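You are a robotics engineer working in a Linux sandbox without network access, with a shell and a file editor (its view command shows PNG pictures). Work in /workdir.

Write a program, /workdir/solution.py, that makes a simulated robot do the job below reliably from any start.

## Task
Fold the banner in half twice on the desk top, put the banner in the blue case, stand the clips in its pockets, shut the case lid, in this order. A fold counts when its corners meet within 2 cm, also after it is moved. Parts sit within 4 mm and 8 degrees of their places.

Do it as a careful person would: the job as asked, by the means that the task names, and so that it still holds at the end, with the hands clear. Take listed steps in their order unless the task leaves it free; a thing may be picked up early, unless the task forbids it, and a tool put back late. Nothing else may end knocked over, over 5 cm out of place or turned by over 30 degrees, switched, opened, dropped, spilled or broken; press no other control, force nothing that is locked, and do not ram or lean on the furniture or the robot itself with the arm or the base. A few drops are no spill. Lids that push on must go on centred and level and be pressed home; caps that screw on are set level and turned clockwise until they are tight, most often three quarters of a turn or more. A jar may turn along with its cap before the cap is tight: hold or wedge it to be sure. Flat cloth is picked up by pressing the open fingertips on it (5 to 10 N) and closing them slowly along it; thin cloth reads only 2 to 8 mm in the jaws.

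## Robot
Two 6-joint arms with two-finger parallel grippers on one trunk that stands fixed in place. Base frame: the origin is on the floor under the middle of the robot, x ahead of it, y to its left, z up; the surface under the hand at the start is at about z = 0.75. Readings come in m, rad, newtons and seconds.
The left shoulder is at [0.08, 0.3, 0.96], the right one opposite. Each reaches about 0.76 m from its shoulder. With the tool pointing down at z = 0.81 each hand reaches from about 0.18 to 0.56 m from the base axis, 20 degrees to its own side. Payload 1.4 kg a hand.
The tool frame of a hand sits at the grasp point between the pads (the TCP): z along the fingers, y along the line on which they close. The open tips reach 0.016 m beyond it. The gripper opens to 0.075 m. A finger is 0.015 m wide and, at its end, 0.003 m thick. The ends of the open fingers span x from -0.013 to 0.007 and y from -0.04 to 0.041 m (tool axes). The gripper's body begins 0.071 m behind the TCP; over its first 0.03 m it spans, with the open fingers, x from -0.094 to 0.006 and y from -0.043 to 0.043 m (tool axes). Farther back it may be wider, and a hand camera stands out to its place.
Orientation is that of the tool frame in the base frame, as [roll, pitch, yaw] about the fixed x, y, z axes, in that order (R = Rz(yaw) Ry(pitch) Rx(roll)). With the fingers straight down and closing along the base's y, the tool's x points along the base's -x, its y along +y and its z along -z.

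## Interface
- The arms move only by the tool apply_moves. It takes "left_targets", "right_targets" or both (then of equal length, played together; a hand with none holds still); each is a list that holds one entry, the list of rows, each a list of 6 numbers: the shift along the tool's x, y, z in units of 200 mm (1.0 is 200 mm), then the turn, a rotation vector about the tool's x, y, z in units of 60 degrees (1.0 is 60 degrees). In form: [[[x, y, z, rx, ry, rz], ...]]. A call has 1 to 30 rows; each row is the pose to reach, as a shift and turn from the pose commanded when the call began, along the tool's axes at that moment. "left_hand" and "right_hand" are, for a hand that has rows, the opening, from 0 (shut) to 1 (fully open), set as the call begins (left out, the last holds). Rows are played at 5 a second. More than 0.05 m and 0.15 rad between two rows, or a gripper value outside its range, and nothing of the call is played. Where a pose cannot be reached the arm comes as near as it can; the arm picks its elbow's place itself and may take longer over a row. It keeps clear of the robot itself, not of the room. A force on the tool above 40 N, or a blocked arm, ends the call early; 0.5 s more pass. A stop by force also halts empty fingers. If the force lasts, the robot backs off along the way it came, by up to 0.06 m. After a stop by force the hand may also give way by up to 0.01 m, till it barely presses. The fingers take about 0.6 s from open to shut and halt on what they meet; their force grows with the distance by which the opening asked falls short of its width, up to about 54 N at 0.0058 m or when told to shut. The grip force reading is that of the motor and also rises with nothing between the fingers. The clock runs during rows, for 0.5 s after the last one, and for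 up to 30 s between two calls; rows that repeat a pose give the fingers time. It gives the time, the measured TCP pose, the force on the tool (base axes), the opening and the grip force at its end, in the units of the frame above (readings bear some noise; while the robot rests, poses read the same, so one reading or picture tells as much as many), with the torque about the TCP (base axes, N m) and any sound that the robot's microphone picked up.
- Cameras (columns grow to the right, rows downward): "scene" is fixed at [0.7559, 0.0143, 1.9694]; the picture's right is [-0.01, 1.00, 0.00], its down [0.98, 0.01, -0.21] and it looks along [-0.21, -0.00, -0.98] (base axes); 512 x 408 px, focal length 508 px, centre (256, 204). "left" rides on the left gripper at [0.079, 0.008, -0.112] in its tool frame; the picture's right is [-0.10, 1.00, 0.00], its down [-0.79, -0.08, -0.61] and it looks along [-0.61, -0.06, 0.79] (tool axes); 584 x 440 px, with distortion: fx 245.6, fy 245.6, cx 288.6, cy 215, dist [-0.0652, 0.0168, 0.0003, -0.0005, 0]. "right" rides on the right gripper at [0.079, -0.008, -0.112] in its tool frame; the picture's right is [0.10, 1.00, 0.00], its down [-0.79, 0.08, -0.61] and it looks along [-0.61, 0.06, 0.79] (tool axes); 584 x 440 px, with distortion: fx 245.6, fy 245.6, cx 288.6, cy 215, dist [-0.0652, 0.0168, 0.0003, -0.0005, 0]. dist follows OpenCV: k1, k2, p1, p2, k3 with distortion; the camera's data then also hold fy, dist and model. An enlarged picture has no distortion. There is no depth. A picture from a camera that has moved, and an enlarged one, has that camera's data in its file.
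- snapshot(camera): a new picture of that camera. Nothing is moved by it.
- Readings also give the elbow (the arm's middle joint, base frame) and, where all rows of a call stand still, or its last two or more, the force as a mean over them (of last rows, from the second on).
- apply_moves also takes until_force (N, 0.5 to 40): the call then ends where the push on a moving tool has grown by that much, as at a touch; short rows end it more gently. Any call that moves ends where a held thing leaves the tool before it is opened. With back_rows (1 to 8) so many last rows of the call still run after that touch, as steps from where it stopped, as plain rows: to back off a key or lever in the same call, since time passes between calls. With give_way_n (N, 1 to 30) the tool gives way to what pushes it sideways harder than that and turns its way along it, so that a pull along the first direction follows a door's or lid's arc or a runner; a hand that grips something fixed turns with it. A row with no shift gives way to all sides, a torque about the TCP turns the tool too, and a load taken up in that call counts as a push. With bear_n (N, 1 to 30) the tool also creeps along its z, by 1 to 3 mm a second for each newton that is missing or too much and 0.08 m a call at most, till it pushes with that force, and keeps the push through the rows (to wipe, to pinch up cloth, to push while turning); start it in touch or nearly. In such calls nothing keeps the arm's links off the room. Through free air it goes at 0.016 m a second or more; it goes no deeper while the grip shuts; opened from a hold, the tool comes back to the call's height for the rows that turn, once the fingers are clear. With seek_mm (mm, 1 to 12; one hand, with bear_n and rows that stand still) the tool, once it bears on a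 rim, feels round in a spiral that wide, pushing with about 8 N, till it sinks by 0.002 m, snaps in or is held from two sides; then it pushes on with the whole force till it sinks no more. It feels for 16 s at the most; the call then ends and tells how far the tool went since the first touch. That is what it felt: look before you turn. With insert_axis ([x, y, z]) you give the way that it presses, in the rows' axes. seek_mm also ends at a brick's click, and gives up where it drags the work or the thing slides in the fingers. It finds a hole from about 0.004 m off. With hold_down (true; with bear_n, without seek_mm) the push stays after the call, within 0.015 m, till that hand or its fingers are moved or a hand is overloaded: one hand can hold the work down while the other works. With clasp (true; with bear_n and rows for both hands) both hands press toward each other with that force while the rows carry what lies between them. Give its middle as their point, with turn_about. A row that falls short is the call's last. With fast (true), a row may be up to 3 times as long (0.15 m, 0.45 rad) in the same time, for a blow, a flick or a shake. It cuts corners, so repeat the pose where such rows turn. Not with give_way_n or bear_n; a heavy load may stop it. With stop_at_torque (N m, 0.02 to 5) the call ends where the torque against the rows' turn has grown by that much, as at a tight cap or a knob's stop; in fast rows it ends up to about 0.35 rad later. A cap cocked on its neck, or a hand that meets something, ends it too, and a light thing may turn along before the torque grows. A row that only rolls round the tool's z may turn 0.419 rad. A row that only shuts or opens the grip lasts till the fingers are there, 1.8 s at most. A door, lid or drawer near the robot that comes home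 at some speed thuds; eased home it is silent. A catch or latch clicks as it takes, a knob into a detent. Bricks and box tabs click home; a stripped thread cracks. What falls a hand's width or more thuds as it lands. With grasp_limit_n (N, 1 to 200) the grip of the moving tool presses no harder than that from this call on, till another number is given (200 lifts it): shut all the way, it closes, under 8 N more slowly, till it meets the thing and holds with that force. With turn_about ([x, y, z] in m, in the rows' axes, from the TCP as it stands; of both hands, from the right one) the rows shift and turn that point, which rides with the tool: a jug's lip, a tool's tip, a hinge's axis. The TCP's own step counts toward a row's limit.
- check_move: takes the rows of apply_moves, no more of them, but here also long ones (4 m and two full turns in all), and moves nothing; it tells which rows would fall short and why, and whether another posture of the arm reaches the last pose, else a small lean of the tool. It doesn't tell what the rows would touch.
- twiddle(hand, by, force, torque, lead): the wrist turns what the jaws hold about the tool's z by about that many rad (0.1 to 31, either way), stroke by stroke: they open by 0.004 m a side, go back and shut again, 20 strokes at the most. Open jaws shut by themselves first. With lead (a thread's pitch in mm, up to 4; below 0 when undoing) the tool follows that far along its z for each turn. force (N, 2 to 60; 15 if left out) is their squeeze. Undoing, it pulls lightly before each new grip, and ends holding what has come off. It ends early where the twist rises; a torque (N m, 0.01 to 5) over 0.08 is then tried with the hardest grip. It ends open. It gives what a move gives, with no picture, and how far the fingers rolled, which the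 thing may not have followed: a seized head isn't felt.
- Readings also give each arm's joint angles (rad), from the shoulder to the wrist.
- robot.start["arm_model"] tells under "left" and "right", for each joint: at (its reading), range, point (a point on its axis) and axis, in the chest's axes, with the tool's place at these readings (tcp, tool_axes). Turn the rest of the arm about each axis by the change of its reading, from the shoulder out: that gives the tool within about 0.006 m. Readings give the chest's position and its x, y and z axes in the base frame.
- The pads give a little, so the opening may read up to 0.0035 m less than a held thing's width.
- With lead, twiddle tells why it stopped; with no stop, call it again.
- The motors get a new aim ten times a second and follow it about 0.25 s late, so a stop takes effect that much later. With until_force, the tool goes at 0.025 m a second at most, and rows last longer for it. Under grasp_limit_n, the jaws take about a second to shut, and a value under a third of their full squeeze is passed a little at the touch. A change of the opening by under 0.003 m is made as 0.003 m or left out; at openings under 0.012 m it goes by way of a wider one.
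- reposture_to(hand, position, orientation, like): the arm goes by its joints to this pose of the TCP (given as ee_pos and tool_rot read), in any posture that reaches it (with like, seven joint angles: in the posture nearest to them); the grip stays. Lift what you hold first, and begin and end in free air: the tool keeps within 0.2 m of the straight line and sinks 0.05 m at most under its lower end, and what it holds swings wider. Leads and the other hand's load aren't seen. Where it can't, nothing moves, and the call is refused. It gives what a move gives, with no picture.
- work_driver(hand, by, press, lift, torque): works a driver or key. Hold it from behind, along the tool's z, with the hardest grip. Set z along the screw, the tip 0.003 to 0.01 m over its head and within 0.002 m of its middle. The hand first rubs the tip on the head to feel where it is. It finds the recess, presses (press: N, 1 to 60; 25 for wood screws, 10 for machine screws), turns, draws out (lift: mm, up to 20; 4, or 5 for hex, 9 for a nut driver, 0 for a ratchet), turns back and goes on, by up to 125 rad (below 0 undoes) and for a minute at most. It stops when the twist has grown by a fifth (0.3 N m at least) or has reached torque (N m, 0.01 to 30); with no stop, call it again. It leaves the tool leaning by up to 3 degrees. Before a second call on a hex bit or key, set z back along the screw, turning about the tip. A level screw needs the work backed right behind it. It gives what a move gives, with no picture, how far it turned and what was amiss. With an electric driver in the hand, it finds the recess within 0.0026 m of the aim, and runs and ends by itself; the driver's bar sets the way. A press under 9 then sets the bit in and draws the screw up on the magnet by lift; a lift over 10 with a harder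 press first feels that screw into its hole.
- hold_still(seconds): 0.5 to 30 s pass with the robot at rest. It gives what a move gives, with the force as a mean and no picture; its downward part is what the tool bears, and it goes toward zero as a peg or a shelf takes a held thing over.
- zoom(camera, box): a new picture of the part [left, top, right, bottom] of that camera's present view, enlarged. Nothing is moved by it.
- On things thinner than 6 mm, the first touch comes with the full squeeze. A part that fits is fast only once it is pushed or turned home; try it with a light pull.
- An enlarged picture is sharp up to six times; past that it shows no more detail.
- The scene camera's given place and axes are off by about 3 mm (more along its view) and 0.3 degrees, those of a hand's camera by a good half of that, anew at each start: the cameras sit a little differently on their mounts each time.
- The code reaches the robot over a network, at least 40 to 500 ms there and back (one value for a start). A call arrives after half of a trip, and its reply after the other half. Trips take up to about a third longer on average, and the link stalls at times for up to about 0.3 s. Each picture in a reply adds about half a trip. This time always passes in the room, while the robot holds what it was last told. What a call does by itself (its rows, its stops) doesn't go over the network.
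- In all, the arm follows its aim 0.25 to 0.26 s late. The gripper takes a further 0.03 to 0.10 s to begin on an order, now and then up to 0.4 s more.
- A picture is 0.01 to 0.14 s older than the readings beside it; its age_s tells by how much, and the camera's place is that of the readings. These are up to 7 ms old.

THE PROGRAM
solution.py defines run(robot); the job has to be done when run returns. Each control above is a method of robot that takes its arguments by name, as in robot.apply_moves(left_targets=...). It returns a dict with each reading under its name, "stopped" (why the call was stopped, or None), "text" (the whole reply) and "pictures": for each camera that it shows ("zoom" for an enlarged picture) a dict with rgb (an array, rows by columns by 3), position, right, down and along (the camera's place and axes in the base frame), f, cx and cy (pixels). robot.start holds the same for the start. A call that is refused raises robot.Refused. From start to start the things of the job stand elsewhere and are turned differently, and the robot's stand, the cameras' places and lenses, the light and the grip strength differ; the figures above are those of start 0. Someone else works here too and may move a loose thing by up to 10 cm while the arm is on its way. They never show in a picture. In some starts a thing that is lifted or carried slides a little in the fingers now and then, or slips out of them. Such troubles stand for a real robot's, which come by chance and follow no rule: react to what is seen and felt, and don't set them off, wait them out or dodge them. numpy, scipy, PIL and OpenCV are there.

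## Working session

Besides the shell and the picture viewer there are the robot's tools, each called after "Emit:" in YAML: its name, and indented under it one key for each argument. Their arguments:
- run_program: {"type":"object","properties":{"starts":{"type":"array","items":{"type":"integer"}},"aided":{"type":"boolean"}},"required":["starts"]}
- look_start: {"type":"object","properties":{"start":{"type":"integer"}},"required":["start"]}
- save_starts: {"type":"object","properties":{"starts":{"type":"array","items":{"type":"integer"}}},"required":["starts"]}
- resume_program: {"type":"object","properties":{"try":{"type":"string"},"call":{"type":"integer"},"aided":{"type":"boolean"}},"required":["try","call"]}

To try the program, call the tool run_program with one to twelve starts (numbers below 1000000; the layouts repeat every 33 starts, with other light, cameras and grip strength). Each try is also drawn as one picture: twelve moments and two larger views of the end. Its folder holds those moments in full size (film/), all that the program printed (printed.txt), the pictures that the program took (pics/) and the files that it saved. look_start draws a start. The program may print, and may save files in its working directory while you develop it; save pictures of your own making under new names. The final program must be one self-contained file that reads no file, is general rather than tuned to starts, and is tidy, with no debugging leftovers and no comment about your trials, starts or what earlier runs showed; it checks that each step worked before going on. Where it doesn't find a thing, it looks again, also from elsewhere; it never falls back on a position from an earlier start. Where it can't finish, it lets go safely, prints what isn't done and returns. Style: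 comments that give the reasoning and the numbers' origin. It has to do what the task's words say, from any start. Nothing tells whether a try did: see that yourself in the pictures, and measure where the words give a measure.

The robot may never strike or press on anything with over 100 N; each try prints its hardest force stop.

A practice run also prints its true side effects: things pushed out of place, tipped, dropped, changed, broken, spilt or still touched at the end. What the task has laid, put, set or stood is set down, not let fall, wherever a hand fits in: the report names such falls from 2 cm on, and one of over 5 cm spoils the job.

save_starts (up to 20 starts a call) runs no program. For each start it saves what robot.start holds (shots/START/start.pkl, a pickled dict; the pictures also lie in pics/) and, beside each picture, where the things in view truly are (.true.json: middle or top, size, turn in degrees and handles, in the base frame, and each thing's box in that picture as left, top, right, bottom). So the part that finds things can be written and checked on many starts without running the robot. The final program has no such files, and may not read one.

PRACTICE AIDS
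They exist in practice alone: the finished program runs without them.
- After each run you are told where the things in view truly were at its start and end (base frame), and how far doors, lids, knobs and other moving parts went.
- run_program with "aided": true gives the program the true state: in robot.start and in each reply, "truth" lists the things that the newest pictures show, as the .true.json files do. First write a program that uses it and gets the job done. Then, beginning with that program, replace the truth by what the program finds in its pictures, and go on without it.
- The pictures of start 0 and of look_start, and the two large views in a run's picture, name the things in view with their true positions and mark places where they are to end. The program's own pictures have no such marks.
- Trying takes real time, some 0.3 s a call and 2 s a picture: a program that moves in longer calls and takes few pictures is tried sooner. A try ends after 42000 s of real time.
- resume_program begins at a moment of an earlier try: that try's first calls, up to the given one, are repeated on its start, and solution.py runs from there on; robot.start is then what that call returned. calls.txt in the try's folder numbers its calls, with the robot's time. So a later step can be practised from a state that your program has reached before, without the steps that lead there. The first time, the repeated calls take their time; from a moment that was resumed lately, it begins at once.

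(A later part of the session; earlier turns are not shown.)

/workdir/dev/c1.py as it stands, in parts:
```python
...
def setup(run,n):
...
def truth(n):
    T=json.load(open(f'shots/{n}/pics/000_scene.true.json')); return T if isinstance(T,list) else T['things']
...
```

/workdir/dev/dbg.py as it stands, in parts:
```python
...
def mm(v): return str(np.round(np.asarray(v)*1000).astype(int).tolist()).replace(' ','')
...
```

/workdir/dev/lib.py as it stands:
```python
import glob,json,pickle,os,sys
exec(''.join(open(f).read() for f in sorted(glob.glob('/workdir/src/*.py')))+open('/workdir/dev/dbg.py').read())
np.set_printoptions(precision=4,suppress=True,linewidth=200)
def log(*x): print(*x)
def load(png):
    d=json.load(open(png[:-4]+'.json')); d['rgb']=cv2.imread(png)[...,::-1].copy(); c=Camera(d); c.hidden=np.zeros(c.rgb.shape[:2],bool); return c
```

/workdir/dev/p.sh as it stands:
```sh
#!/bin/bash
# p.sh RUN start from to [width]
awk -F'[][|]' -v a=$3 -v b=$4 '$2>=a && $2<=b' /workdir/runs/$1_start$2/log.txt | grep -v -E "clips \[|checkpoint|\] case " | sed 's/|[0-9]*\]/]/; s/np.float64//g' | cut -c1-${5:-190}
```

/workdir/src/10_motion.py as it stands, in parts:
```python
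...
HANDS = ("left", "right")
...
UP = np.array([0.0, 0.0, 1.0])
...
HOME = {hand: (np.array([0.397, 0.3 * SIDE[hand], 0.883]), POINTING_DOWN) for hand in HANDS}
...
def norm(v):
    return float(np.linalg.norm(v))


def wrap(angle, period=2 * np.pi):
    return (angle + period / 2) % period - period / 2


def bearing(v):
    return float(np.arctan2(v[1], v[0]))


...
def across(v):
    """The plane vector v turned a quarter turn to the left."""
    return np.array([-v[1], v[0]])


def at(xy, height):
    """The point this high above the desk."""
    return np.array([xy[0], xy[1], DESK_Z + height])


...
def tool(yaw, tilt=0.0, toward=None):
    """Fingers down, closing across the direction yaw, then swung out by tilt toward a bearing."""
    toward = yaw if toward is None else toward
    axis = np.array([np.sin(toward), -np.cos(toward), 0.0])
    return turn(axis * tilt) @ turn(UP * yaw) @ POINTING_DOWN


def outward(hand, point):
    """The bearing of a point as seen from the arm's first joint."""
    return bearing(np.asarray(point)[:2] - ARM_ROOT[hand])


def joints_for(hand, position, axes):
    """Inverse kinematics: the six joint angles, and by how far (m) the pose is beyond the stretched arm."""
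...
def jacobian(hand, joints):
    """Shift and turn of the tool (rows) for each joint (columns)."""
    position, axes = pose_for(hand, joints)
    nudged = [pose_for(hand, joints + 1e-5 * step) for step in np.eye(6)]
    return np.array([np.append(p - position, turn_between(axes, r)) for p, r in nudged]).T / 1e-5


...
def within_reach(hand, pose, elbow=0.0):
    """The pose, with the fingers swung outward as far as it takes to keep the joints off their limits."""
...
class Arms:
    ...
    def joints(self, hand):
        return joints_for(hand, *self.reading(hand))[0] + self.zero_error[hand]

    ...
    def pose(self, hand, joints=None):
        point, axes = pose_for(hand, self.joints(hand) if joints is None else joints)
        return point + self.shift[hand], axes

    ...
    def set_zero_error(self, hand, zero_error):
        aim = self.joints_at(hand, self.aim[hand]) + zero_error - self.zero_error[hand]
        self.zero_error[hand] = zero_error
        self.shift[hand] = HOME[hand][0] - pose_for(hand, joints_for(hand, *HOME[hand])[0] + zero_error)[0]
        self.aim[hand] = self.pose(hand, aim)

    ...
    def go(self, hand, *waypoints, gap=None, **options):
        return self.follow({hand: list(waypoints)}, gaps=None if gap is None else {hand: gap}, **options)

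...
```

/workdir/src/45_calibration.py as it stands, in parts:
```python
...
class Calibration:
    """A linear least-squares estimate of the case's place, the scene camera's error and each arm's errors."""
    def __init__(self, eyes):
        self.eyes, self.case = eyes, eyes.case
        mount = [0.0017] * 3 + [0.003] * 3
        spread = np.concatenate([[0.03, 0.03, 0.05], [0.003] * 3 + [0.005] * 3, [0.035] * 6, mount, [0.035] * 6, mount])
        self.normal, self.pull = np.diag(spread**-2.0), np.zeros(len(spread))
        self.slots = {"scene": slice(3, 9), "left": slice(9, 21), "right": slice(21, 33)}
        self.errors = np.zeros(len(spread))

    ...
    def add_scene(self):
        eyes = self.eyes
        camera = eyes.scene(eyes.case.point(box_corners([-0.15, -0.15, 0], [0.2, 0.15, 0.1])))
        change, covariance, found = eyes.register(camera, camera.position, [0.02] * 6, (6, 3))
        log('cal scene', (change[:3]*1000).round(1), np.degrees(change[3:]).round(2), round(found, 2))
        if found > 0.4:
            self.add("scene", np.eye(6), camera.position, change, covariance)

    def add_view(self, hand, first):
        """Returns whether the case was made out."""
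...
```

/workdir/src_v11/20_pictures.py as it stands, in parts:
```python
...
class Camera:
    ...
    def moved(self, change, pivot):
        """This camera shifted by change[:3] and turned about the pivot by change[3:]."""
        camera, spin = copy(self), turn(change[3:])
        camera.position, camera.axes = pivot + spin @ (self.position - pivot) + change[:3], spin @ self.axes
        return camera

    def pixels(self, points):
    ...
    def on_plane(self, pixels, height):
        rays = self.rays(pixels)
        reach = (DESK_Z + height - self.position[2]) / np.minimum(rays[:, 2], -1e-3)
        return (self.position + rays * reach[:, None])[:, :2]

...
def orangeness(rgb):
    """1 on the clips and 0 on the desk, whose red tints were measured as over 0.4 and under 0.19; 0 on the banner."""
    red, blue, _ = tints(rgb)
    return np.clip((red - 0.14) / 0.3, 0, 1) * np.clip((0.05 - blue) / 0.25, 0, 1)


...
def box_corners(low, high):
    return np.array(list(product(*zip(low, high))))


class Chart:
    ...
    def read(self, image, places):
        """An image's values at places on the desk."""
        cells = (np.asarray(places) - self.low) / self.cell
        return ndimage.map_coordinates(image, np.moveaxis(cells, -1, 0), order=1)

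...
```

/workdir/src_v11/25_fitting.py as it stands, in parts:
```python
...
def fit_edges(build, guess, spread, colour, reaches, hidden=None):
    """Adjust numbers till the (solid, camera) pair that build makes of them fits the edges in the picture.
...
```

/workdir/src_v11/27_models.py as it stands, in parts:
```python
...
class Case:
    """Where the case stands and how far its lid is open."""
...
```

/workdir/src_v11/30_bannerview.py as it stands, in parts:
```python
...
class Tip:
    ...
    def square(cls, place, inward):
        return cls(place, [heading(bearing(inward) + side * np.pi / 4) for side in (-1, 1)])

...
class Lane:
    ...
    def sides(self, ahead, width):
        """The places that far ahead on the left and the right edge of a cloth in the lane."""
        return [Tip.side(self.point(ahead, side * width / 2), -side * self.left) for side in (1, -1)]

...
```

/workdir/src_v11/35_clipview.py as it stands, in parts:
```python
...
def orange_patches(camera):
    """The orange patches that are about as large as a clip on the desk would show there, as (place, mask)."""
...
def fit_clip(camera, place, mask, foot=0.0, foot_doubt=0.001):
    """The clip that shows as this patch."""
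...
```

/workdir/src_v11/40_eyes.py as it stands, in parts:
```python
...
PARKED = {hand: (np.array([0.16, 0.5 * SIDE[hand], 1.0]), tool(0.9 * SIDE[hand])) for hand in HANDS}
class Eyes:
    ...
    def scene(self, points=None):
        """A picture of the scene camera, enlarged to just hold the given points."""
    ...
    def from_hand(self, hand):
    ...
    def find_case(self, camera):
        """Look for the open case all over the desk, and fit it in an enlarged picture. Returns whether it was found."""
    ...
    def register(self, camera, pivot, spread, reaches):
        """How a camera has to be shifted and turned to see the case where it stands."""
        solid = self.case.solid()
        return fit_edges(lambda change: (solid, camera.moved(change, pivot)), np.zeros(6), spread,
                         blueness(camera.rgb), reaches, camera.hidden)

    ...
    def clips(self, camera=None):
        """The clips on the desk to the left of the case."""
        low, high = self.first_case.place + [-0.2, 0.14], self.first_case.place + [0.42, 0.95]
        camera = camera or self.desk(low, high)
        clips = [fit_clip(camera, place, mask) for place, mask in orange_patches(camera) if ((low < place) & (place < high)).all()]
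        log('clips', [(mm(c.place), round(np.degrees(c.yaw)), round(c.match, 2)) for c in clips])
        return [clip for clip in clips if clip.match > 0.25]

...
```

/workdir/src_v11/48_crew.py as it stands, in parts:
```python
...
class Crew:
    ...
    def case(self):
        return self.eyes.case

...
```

```bash
cd /workdir; python3 - <<'EOF'
p='src/45_calibration.py'; s=open(p).read()
s=s.replace('''        mount = [0.0017] * 3 + [0.003] * 3
        spread = np.concatenate([[0.03, 0.03, 0.05], [0.003] * 3 + [0.005] * 3, [0.035] * 6, mount, [0.035] * 6, mount])
''','''        # Zero errors measured about half a degree in the first three joints and two degrees in the wrist.
        arm = [0.009] * 3 + [0.045] * 3 + [0.0017] * 3 + [0.003] * 3
        spread = np.concatenate([[0.03, 0.03, 0.05], [0.003] * 3 + [0.005] * 3, arm, arm])
''')
open(p,'w').write(s)
EOF
cat > dev/c2.py <<'EOF'
exec(open('/workdir/dev/c1.py').read().split("if __name__")[0])
def log(*x): pass
E=[];S=[]
skip=eval(os.environ.get('SKIP','()'))
for n in (11,4,22,26,5,13,0,1,2,6,16,24):
    a,e,use,P=setup('046',n); T=truth(n); tc=np.array([t['centre'][:2] for t in T if 'clip' in t['name']]); case=[t for t in T if t['name']=='blue case'][0]['centre'][:2]
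    use(P[3]); cam=e.scene(); use(P[4]); e.find_case(cam)
    use(P[5]); cal=Calibration(e); cal.add_scene()
    for k in range(6,12):
        if k in skip: continue
        h=use(P[k]); cal.add_view(h,k in(6,9))
    use(P[12]); cl=e.clips()
    near=lambda p:tc[np.argmin(np.linalg.norm(tc-p,axis=1))]
    sc=np.mean([c.place-near(c.place) for c in cl],0); S.append(sc); L=[]
    for p in [p for p in P[13:30] if 'left' in p][:3]:
        use(p,0.05); cam=e.from_hand('left'); pt=a.pose('left')[0][:2]; cs=[fit_clip(cam,*q,0.0,0.004) for q in orange_patches(cam) if norm(q[0]-pt)<.04]
        L+=[np.append(c.place-near(c.place),c.foot) for c in cs if c.match>.6 and norm(c.place-near(c.place))<.03]
    E+=[l[:2]-sc for l in L]
    print(n,'case',mm(e.case.place-case),'scene clips',mm(sc),'L',np.degrees(a.zero_error['left']).round(1),'R',np.degrees(a.zero_error['right']).round(1),mm(L))
print('scene rms',mm(np.sqrt(np.mean(np.square(S),0))),'hand-scene rms',mm(np.sqrt(np.mean(np.square(E),0))),'max',mm(np.linalg.norm(E,axis=1).max()))
EOF
python3 dev/c2.py; SKIP="(11,)" python3 dev/c2.py | tail -1;  SKIP="(10,11,)" python3 dev/c2.py | tail -1; SKIP="(8,11,)" python3 dev/c2.py | tail -1
```

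```text
11 case [2,-1] scene clips [5,-2] L [-0.2  0.1  0.2  4.8  0.8 -1.4] R [-0.6  0.7  0.1  0.8  0.4  2.2] [[-4,2,0],[-5,3,-1],[1,4,-1]]
4 case [1,-2] scene clips [3,-1] L [-0.3  0.2 -0.   5.1  0.2  0.7] R [ 0.2  0.3  0.4 -1.   0.6 -1. ] [[0,0,-5],[0,1,-4],[2,0,-3]]
22 case [0,-2] scene clips [0,-3] L [ 0.3  0.2  0.1  1.6 -2.2  1.1] R [-0.1 -0.1  0.  -0.9 -0.5 -0.5] [[2,-2,-3],[2,4,-2],[3,1,-2]]
26 case [1,0] scene clips [3,-1] L [ 0.3  0.5  0.1  0.4  0.1 -5.1] R [-0.1  0.1  0.2 -0.  -2.  -0.7] [[-6,3,2],[0,4,0]]
5 case [1,-1] scene clips [1,-2] L [-0.1 -0.1 -0.1  1.3  0.6  0.4] R [-0.1 -0.   0.2  1.9  1.6 -0.6] [[0,-1,-2],[-1,0,-3]]
13 case [0,-1] scene clips [0,1] L [ 0.3  0.1  0.1 -2.3  0.  -2.4] R [ 0.1  0.1  0.1 -0.2 -0.1  0.1] [[0,3,0],[-1,6,1]]
0 case [0,-2] scene clips [1,0] L [-0.4  0.1  0.  -0.8  2.3 -2.1] R [-0.6  0.3  0.2  0.2  3.  -3.4] [[0,4,-2],[3,3,-2],[3,5,-2]]
1 case [0,-1] scene clips [-2,-1] L [-0.1  0.1 -0.  -1.2 -0.5 -3. ] R [-0.1  0.3  0.1 -0.2 -0.2  0. ] [[4,2,-4],[3,5,-4]]
2 case [0,-2] scene clips [0,-3] L [ 0.3 -0.  -0.  -4.2 -0.8 -4.5] R [-0.  -0.1  0.2 -1.2  1.  -0.3] [[-3,4,-3]]
6 case [0,0] scene clips [-3,2] L [-0.1  0.2  0.   1.7  0.5 -0.6] R [ 0.   0.1  0.1 -1.6  0.3  0.2] [[0,1,-2],[1,1,-2]]
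16 case [1,-1] scene clips [0,0] L [ 0.1  0.1 -0.   0.1 -0.4  0.5] R [ 0.1  0.1  0.5  5.8 -0.2 -2.1] [[3,1,-1],[2,2,-1]]
24 case [1,-1] scene clips [0,0] L [ 0.5  0.2  0.  -1.8 -0.1  1.8] R [-0.3  0.5 -0.  -2.2  1.   1.7] [[-4,1,-2],[-3,2,-1],[-5,3,-2]]
scene rms [2,2] hand-scene rms [4,4] max 10
scene rms [2,1] hand-scene rms [4,4] max 10
scene rms [2,1] hand-scene rms [4,3] max 10
scene rms [3,2] hand-scene rms [5,5] max 13
```

```bash
cd /workdir; cat dev/hp.py; dev/p.sh 046 26 380 610 200
```

```text
# hp.py RUN cols W  start:cam:from:to ...   hand pictures by sim time, turned upright and cropped
import sys,glob,cv2,numpy as np,re,os
R,cols,W=sys.argv[1],int(sys.argv[2]),int(sys.argv[3]); ims=[]
crop=[int(x) for x in os.environ.get('CROP','150,130,430,400').split(',')]
for spec in sys.argv[4:]:
    s,cam,a,b=spec.split(':'); d=f'/workdir/runs/{R}_start{s}'
    calls=[l.split() for l in open(d+'/calls.txt') if l[0].isdigit()]
    shots=[float(c[1]) for c in calls if c[3] in('snapshot','zoom')]
    fs=sorted([f for f in glob.glob(d+'/pics/*.png') if not os.path.basename(f).startswith('000')],key=lambda f:int(os.path.basename(f).split('_')[0]))
    assert len(fs)==len(shots),(len(fs),len(shots))
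    for f,t in zip(fs,shots):
        if float(a)<=t<=float(b) and any(c in os.path.basename(f) for c in cam.split(',')):
            i=cv2.imread(f)
            if 'left' in f or 'right' in f: i=i[crop[1]:crop[3],crop[0]:crop[2]][::-1,::-1]
            i=np.clip(i*1.35,0,255).astype(np.uint8); k=W/i.shape[1]; i=cv2.resize(i,None,fx=k,fy=k,interpolation=cv2.INTER_CUBIC)
            o=np.zeros((W*9//10,W,3),np.uint8); o[:min(len(o),len(i))]=i[:len(o),:W]
            cv2.putText(o,f'{s} {t:.0f} {os.path.basename(f).split("_")[1][0]}',(3,16),0,.55,(0,255,255),2); ims.append(o)
ims+=[ims[0]*0]*(-len(ims)%cols)
cv2.imwrite('/workdir/v/a.png',np.vstack([np.hstack(ims[k:k+cols]) for k in range(0,len(ims),cols)])); print(len(ims))
[392.6] sheet [448,339] -0.4 w 409 d [152,180,201,222,252] ext [260,419] corners [('0', 96), ('4', 90)] A 0.077
[392.6]   TRUE 0:[-9,213,5] 3:[-3,-198,1] 1:[40,134,2] 2:[212,-204,16]
[392.6] ROUND turn True
[409.9] pinch l [568,510] ang 180 yaw 67 tilt 0.3 askew 90  press -1,-0,-1 shut -4,5,-2 up -2,-1,18 gap 0.0
[409.9] pinch r [408,137] ang 180 yaw 71 tilt 0.5 askew 90  press 4,12,5 shut 7,19,5 up -2,-3,12 gap 0.002
[421.4] pinch l [568,510] ang 180 yaw 67 tilt 0.3 askew 90  press 2,3,-2 shut 14,11,-1 up 3,1,24 gap 0.0017
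[427.1] taut 404
[427.1]    taut ['[2,21,48,42]', '[40,44,22,2]']
[427.1] lane [298,262] 0.0 cost 3.4
[433.1]    shaken [[0,0,-3],[2,-1,-23],[0,-40,-25],[-1,-40,-5]] [201,399,205,404]
[448.5] sheet [316,258] -0.03 w 415 d [233,236,239,241,242] ext [244,417] corners [('3', 92), ('4', 90)] A 0.098
[448.5]   TRUE 1:[-1,214,1] 2:[-2,-197,11] 0:[195,215,5] 3:[199,-194,2]
[448.5] plan ([('[471,463]', 92, 0), ('[460,53]', 88, 0.45)], '[353,172]') 2.5
[469.0] pinch l [471,463] ang 180 yaw 92 tilt 0.0 askew 90  press 1,-3,-3 shut 1,-2,-4 up -1,3,24 gap 0.002
[469.0] pinch r [460,53] ang 180 yaw 88 tilt 0.5 askew 90  press -1,-4,4 shut -4,-13,4 up 1,-2,19 gap 0.002
[475.1]    still [[10,213,-122],[6,208,-123],[-9,-199,-137],[15,-198,-135]] span 378
[480.0]    down [[-119,217,-9],[-121,214,-9],[-129,-196,1],[-124,-197,-11]] span 373
[488.0] sheet [355,173] -0.02 w 413 d [147,148,147,150,151] ext [156,414] corners [('3', 95), ('2', 93)] A 0.06
[488.0] FOLD1 true 13 True top-bottom l,r ['[2,3,0]', '[-5,1,12]'] [[1,216,3],[-1,213,3],[-2,-198,13],[3,-199,1]]
[488.0] plan 0 [373,172] [(0, -0.75), ((0.75), 0.0)] ('[407,237]', (-1.5)) 1.4
[501.3] pinch l [510,170] ang 180 yaw -1 tilt 0.0 askew 90  press -2,-1,-3 shut 5,-2,-3 up 2,1,20 gap 0.0017
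[507.9]   keel ridge [[17,208,3],[16,205,3],[2,-196,13],[6,-198,1]] [0.0397, 0.04]
[512.3]    hover r [-1,-1,-1]
[520.0]    risen 7 [0,0,-1]
[525.2]    shut [0,1,-1] 0.0038
[525.2]   keel right [[6,194,3],[5,191,3],[-5,-186,13],[-2,-188,1]] [0.0397, 0.0038]
[528.8]    hover l [1,-1,0]
[537.2]    risen 3 [1,1,2]
[543.8]    shut [1,-1,2] 0.0017
[543.8]   keel left [[7,193,3],[6,190,3],[-6,-185,13],[-2,-188,1]] [0.0017, 0.0038]
[553.8]    still [[-14,-67,-202],[-24,-67,-197],[-6,-73,-199],[-13,-71,-202]] span 118
[568.0]    down [[-190,-71,-10],[-190,-68,-9],[-184,-81,-13],[-187,-77,-11]] span 107
[578.5]    opened 14 [[-3,-76,4],[-2,-72,5],[4,-84,1],[1,-81,3]]
[581.2] sheet [401,231] -1.48 w 149 d [211,212,214,212,213] ext [173,153] corners [('8', 89), ('3', 95)] A 0.021
[581.2] FOLD2 true 14 True [[-9,-69,4],[-8,-65,4],[-3,-78,1],[-5,-75,3]]
[581.2]    aside [183,0] [0.16, 0.04, 0.05, 0.38, 0.0]
[585.6]    risen 5 [-1,-1,-2]
[587.6]    shut [-1,-1,-1] 0.0029
[596.1]    inside 18 [[-40,110,8],[-30,111,7],[-48,110,5],[-46,110,7]]
[602.2] STOWED x [-51,102] y [-107,104] rim [95,116] size [151,210]
[602.2] sheet [462,-118] -1.59 w 151 d [209,208,207,208,209] ext [210,151] corners [('3', 90), ('3', 89)] A 0.031
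[602.2] FOLD3 true 17 () [[-5,-67,8],[-7,-58,7],[-5,-75,5],[-5,-73,7]]
[602.2]   ban stowed [[395,-111,8],[404,-110,7],[387,-111,5],[389,-111,7]] 0.26 27 [9,17,3,6]
[602.2] clips at case [] []
[605.5] sight l [-9,7] 98 foot 1 0.95
[608.0] pick l [316,560] yaw 98 tilt 0.0 twist 0.0 off [0,-1,0]
[609.6] gap 0.0244
```

```bash
cd /workdir; CROP=0,0,584,440 python3 dev/hp.py 046 4 450 26:left,right:468:545 | tail -1
```

```text
12
```

View /workdir/v/a.png

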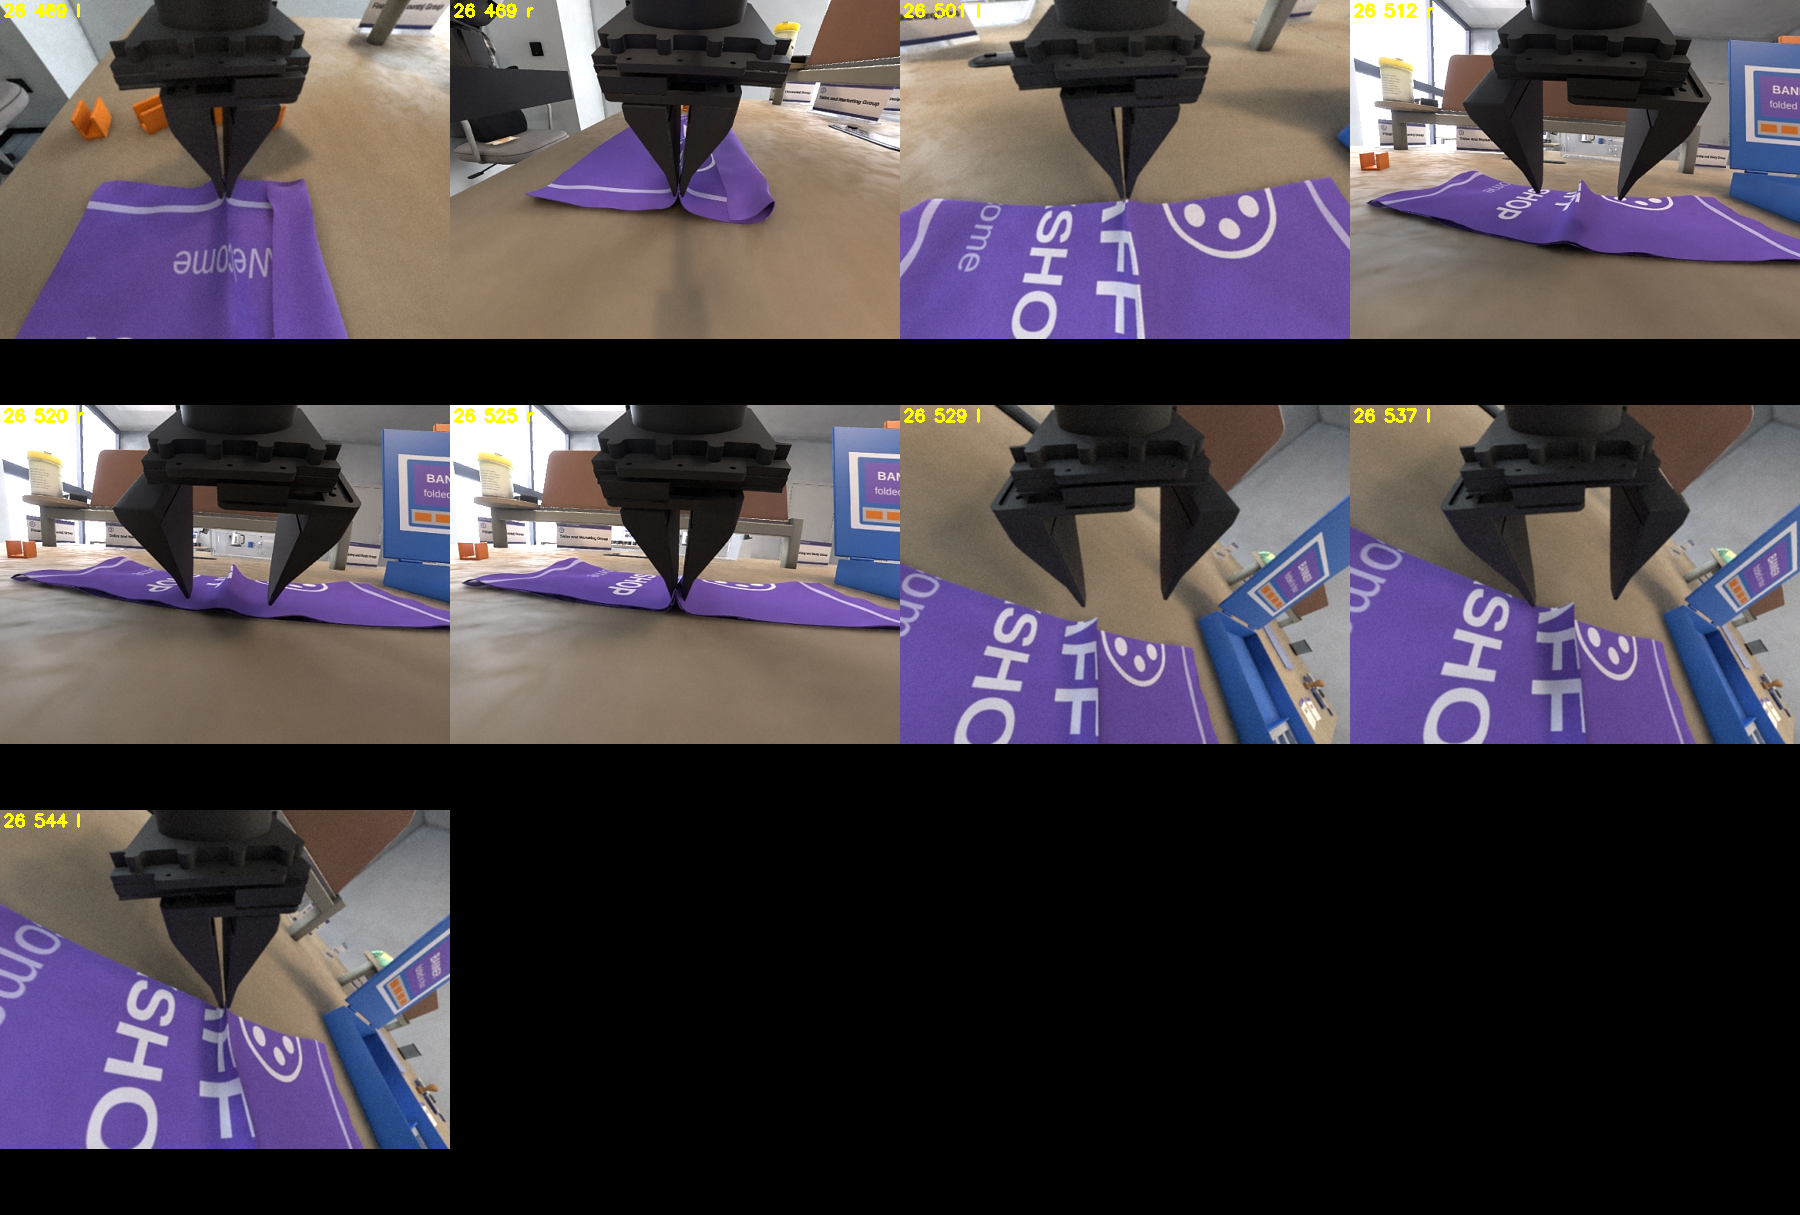

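```bash
cd /workdir; cat > /tmp/q.py <<'EOF'
exec(open('/workdir/dev/c1.py').read().split("if __name__")[0])
for n in range(33):
    T=truth(n); c=np.array([t for t in T if t['name']=='blue case'][0]['centre'][:2])
    cl=[t['centre'][:2] for t in T if 'clip' in t['name']]
    oth=[(t['name'][:12],mm([t['centre'][0],t['centre'][1]-c[1]]),t.get('foot_top_z',[0,0])[1]) for t in T if 'centre' in t and not any(k in t['name'] for k in('clip','case','banner','paper')) and 0.3<t['centre'][1]-c[1]<1.05 and t['centre'][0]<.75]
    print(n,mm(c),mm([[p[0],p[1]-c[1]] for p in cl]),oth)
EOF
python3 /tmp/q.py | sed 's/\x27//g'
```

```text
0 [435,-315] [[506,805],[563,566],[606,642],[433,638]] []
1 [435,-315] [[315,635],[495,590],[507,774],[372,758]] []
2 [385,-265] [[333,723],[248,755],[393,684],[650,736]] []
3 [435,-315] [[365,649],[458,604],[317,758],[527,659]] []
4 [485,-465] [[538,569],[405,602],[371,737],[447,678]] []
5 [485,-465] [[542,636],[361,542],[729,580],[405,794]] []
6 [435,-265] [[454,587],[333,735],[721,616],[581,534]] []
7 [435,-315] [[304,709],[606,732],[298,630],[426,701]] []
8 [435,-315] [[317,499],[586,624],[576,545],[390,596]] []
9 [435,-315] [[661,524],[349,804],[275,605],[415,678]] []
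10 [485,-265] [[564,732],[546,556],[536,656],[431,689]] []
11 [385,-265] [[251,615],[482,554],[567,617],[224,729]] []
12 [385,-265] [[680,624],[418,619],[539,706],[262,575]] []
13 [435,-115] [[415,787],[465,643],[305,757],[424,710]] []
14 [435,-315] [[529,682],[502,618],[756,613],[323,703]] []
15 [435,-165] [[519,656],[350,664],[652,732],[354,781]] []
16 [435,-515] [[374,733],[294,753],[278,610],[437,630]] []
17 [435,-515] [[312,620],[349,804],[544,804],[513,696]] []
18 [435,-315] [[390,637],[482,671],[371,528],[337,786]] []
19 [435,-315] [[416,656],[636,580],[359,737],[545,707]] []
20 [435,-215] [[300,541],[523,677],[525,744],[346,800]] []
21 [435,-315] [[519,688],[534,563],[377,642],[383,727]] []
22 [485,-215] [[548,583],[510,646],[391,638],[683,601]] []
23 [385,-265] [[275,616],[568,605],[278,746],[707,617]] []
24 [385,-165] [[589,677],[233,564],[422,580],[348,666]] []
25 [385,-265] [[309,732],[372,544],[502,592],[520,723]] []
26 [435,-215] [[275,687],[322,775],[498,602],[469,678]] []
27 [435,-215] [[490,694],[493,600],[493,779],[571,804]] []
28 [385,-265] [[554,509],[500,685],[649,766],[295,765]] []
29 [485,-465] [[323,662],[367,732],[584,766],[546,578]] []
30 [435,-315] [[544,646],[561,755],[614,675],[297,543]] []
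31 [435,-315] [[313,506],[548,635],[545,707],[362,718]] []
32 [385,-265] [[442,710],[357,512],[435,632],[596,681]] []
```

```bash
cd /workdir; cat > src/45_calibration.py <<'EOF'
# ---------------------------------------------------------------------------------------------
# Calibration: the hands lie several degrees from where they read, almost wholly through zero errors
# of the joints. A few looks at the case and the clips tell these, and the cameras' own errors.
# ---------------------------------------------------------------------------------------------

# Places of the TCP in the case's frame and the spots looked at, all well above banner and clips.
VIEWPOINTS = {
    "right": [([-0.11, 0.0, 0.16], [-0.03, 0.0, 0.0]), ([-0.03, -0.12, 0.14], [-0.02, 0.0, 0.0]),
              ([-0.08, 0.27, 0.16], [-0.02, 0.0, 0.0])],
    "left": [([-0.12, 0.22, 0.17], [-0.02, 0.0, 0.0]), ([0.03, 0.3, 0.17], [0.0, 0.0, 0.0])],
}
# Backlash, largest in the first joint, and sag make each posture differ by about so much.
JOINT_PLAY = np.array([0.004, 0.003, 0.003, 0.003, 0.003, 0.003])


def looking_pose(hand, point, target):
    """A pose at the point whose camera has the target in the half of its picture that the fingers leave free."""
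    way = target - point - UP * 0.11
    yaw = bearing(way)
    out = outward(hand, point)
    yaw = out + np.clip(wrap(yaw - out), -1.6, 1.6)
    tilt = max(0.0, np.arctan2(norm(way[:2]) + 0.08, -way[2]) - 0.35)
    return within_reach(hand, (point, tool(yaw, min(tilt, 0.8))))


class Calibration:
    """A linear least-squares estimate of the case's place, the scene camera's error and each arm's errors."""

    SLOTS = {"case": slice(0, 3), "scene": slice(3, 9), "left": slice(9, 21), "right": slice(21, 33)}

    def __init__(self, eyes):
        self.eyes, self.arms, self.case = eyes, eyes.arms, eyes.case
        # Zero errors measured about half a degree in the first three joints and two degrees in the wrist.
        arm = [0.009] * 3 + [0.045] * 3 + [0.0017] * 3 + [0.003] * 3
        spread = np.concatenate([[0.03, 0.03, 0.05], [0.003] * 3 + [0.005] * 3, arm, arm])
        self.normal, self.pull, self.errors = np.diag(spread**-2.0), np.zeros(len(spread)), np.zeros(len(spread))

    def add(self, effects, change, covariance):
        """Take in that a camera, as now corrected, still needed this change; effects tells how the errors bear on that."""
        rows = np.zeros((6, len(self.errors)))
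        for name, effect in effects.items():
            rows[:, self.SLOTS[name]] = effect
        weighted = rows.T @ np.linalg.inv(covariance)
        self.normal += weighted @ rows
        self.pull += weighted @ (change + rows @ self.errors)
        self.errors = np.linalg.solve(self.normal, self.pull)
        eyes = self.eyes
        eyes.case = Case(*self.case.place + self.errors[:2], self.case.yaw + self.errors[2])
        eyes.scene_error = self.errors[self.SLOTS["scene"]]
        for hand in HANDS:
            zero_error, eyes.mount_error[hand] = self.errors[self.SLOTS[hand]].reshape(2, 6)
            self.arms.set_zero_error(hand, zero_error)

    @staticmethod
    def landmark_effect(place, pivot):
        """How a landmark's shift along x and y and its turn on the desk bear on a camera's change about a pivot."""
        return -np.column_stack([np.eye(6)[:, :2], [*across(pivot[:2] - place), 0, 0, 0, 1]])

    def add_hand(self, hand, landmark, change, covariance):
        arms = self.arms
        effect = jacobian(hand, arms.joints(hand))
        play = effect @ np.diag(JOINT_PLAY**2) @ effect.T
        effect[:3] -= jacobian(hand, joints_for(hand, *HOME[hand])[0] + arms.zero_error[hand])[:3]
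        self.add({**landmark, hand: np.hstack([effect, np.kron(np.eye(2), arms.pose(hand)[1])])}, change, covariance + play)

    def add_scene(self):
        eyes = self.eyes
        camera = eyes.scene(eyes.case.point(box_corners([-0.15, -0.15, 0], [0.2, 0.15, 0.1])))
        change, covariance, found = eyes.register(camera, camera.position, [0.02] * 6, (6, 3))
        log('cal scene', (change[:3]*1000).round(1), np.degrees(change[3:]).round(2), round(found, 2))
        if found > 0.4:
            self.add({"case": self.landmark_effect(self.case.place, camera.position), "scene": np.eye(6)}, change, covariance)

    def add_case(self, hand, first):
        """Take in a hand's picture of the case. Returns whether it was made out."""
        camera, point = self.eyes.from_hand(hand), self.arms.pose(hand)[0]
        # Before the first view is in, the picture may be thirty pixels off: several guesses are followed up.
        guesses = [np.zeros(6)]
        if first:
            guesses += [np.append(np.zeros(3), 0.06 * sign * axis) for axis in camera.axes.T for sign in (1, -1)]
        for guess in guesses:
            change, covariance, found = self.eyes.register(camera.moved(guess, point), point, [0.015] * 3 + [0.08] * 3,
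                                                           (24, 14, 8, 4, 3) if first else (10, 6, 4, 3))
            log('cal', hand, (change[:3]*1000).round(1), np.degrees(change[3:]+guess[3:]).round(2), round(found, 2))
            if found > 0.6:
                self.add_hand(hand, {"case": self.landmark_effect(self.case.place, point)}, change + guess, covariance)
                return True
        return False

    def add_clips(self, hand, clips):
        """Take in a hand's picture of the clips, whose places are as right as the scene camera that gave them."""
        camera, point = self.eyes.from_hand(hand), self.arms.pose(hand)[0]
        solid = sum((clip.solid() for clip in clips[1:]), clips[0].solid())
        change, covariance, found = fit_edges(lambda change: (solid, camera.moved(change, point)), np.zeros(6), [0.015] * 3 + [0.03] * 3,
                                              orangeness(camera.rgb), (12, 7, 4, 3), camera.hidden)
        log('cal clips', len(clips), (change[:3]*1000).round(1), np.degrees(change[3:]).round(2), round(found, 2))
        if found > 0.6:
            place, overview = np.mean([clip.place for clip in clips], 0), self.eyes.overview
            pixel = overview.pixels(at(place, 0))[None]
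            shifts = [(overview.moved(1e-3 * step, overview.position).on_plane(pixel, 0)[0] - place) / 1e-3 for step in np.eye(6)]
            effect = self.landmark_effect(place, point) @ np.vstack([np.transpose(shifts), np.eye(6)[5]])
            self.add_hand(hand, {"scene": effect}, change, covariance)


def calibrate(eyes):
    arms, calibration = eyes.arms, Calibration(eyes)
    calibration.add_scene()
    for hand in ("right", "left"):
        seen = 0
        for place, target in VIEWPOINTS[hand]:
            arms.go(hand, looking_pose(hand, eyes.case.point(place), eyes.case.point(target)), gap=0.0, speed=0.4, wait=1)
            seen += calibration.add_case(hand, seen == 0)
        arms.go(hand, PARKED[hand], speed=0.4)
    # The left hand works far from the case, so it also looks at the clips from both sides.
    for aside in (-0.13, 0.1):
        clips = eyes.clips()
        if clips:
            middle = np.mean([clip.place for clip in clips], 0)
            place = [np.clip(middle[0] - 0.08, 0.3, 0.42), middle[1] + aside]
            arms.go("left", looking_pose("left", at(place, 0.14), at(middle, 0)), speed=0.4, wait=1)
            calibration.add_clips("left", clips)
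            arms.go("left", PARKED["left"], speed=0.4)
EOF
cat > dev/c2.py <<'EOF'
exec(open('/workdir/dev/c1.py').read().split("if __name__")[0])
def log(*x):
    if x[0]=='cal clips': print('    ',*x)
E=[];S=[]
for n in (11,4,22,26,5,13,0,1,2,6,16,24):
    a,e,use,P=setup('046',n); T=truth(n); tc=np.array([t['centre'][:2] for t in T if 'clip' in t['name']]); case=[t for t in T if t['name']=='blue case'][0]['centre'][:2]
    use(P[3]); cam=e.scene(); use(P[4]); e.find_case(cam)
    use(P[5]); cal=Calibration(e); cal.add_scene()
    for k in range(6,11):
        h=use(P[k]); cal.add_case(h,k in(6,9))
    use(P[12]); cl=e.clips(); LP=[p for p in P[13:30] if 'left' in p]
    use(LP[0],.05); cal.add_clips('left',cl)
    use(P[12]); cl=e.clips()
    near=lambda p:tc[np.argmin(np.linalg.norm(tc-p,axis=1))]
    sc=np.mean([c.place-near(c.place) for c in cl],0); S.append(sc); L=[]
    for p in LP[:4]:
        use(p,0.05); cam=e.from_hand('left'); pt=a.pose('left')[0][:2]; cs=[fit_clip(cam,*q,0.0,0.004) for q in orange_patches(cam) if norm(q[0]-pt)<.04]
        L+=[np.append(c.place-near(c.place),c.foot) for c in cs if c.match>.6 and norm(c.place-near(c.place))<.03]
    E+=[l[:2]-sc for l in L[1:]]
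    print(n,'case',mm(e.case.place-case),'scene clips',mm(sc),'L',np.degrees(a.zero_error['left']).round(1),mm(L))
print('scene rms',mm(np.sqrt(np.mean(np.square(S),0))),'hand-scene rms',mm(np.sqrt(np.mean(np.square(E),0))),'max',mm(np.linalg.norm(E,axis=1).max()))
EOF
python3 dev/c2.py
```

```text
     cal clips 4 [ 7.5 -2.3 -0.1] [-0.54 -0.95  0.36] 0.99
11 case [1,0] scene clips [2,0] L [ 0.1 -0.2  0.2  4.8  0.7 -1.5] [[-1,0,-1],[-2,0,-1],[1,2,-1],[0,0,-1]]
     cal clips 4 [ 3.5 -1.6  2.1] [-1.29 -1.17  1.07] 0.87
4 case [1,-1] scene clips [3,0] L [ 0.   0.3 -0.6  5.3 -0.1  0.6] [[2,0,-3],[0,0,-3],[1,-1,-1]]
     cal clips 4 [-2.3 -1.8  1.2] [-0.84 -0.5   0.36] 0.95
22 case [1,-1] scene clips [1,-2] L [ 0.5 -0.1  0.4  1.8 -2.   1. ] [[0,-2,-2],[2,3,-1],[3,1,-1],[5,1,0]]
     cal clips 4 [ 6.9 -3.1 -1.6] [-0.48 -1.51  0.22] 0.92
26 case [0,1] scene clips [-1,1] L [ 0.5 -0.3  0.3  0.7  0.1 -5.5] [[-4,0,1],[-2,2,2]]
     cal clips 4 [-0.1 -1.2  2.5] [-0.39 -0.73 -1.26] 1.0
5 case [1,-1] scene clips [0,-1] L [-0.1 -0.3 -0.1  1.6  0.8  0.4] [[1,0,-2],[0,1,-2]]
     cal clips 4 [ 0.3 -1.9 -1.7] [-0.76  0.78  0.34] 0.92
13 case [0,0] scene clips [-1,1] L [ 0.1 -0.3  0.1 -2.   0.4 -3.1] [[1,2,0],[1,6,1]]
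     cal clips 4 [ 1.  -3.5  2. ] [-0.55 -0.26 -0.01] 0.97
0 case [1,-1] scene clips [1,2] L [-0.3  0.1  0.  -1.   2.1 -1.9] [[0,3,-2],[2,3,-2],[2,4,-1]]
     cal clips 4 [-6.4 -1.6  3. ] [-1.56 -0.61 -0.16] 1.0
1 case [0,-1] scene clips [1,0] L [ 0.3  0.   0.2 -1.3 -0.7 -2.7] [[2,1,-4],[2,4,-3]]
     cal clips 4 [-2.5 -1.   7.7] [-5.64 -3.9  -1.22] 0.85
2 case [0,-1] scene clips [0,-1] L [ 0.5 -0.5  0.1 -3.8 -1.  -4.4] [[-2,2,-3]]
     cal clips 4 [-3.1  0.2  1.1] [-0.87 -0.28 -0.06] 0.94
6 case [1,0] scene clips [-1,2] L [ 0.1  0.1  0.1  1.7  0.5 -0.5] [[-1,2,-2],[2,2,-2]]
     cal clips 4 [-3.  -3.1 -0.8] [ 0.5  -0.06  0.1 ] 0.99
16 case [2,-1] scene clips [3,0] L [ 0.1  0.2 -0.1  0.1 -0.5  0.6] [[3,1,-1],[2,2,-1]]
     cal clips 4 [ 1.7 -0.8  2.3] [-1.93 -1.49 -0.02] 0.85
24 case [0,0] scene clips [-3,1] L [ 0.3 -0.3  0.1 -1.4  0.3  1.3] [[-3,0,-3],[-4,1,0],[-2,3,-1],[-5,1,-4]]
scene rms [2,1] hand-scene rms [2,2] max 5
```

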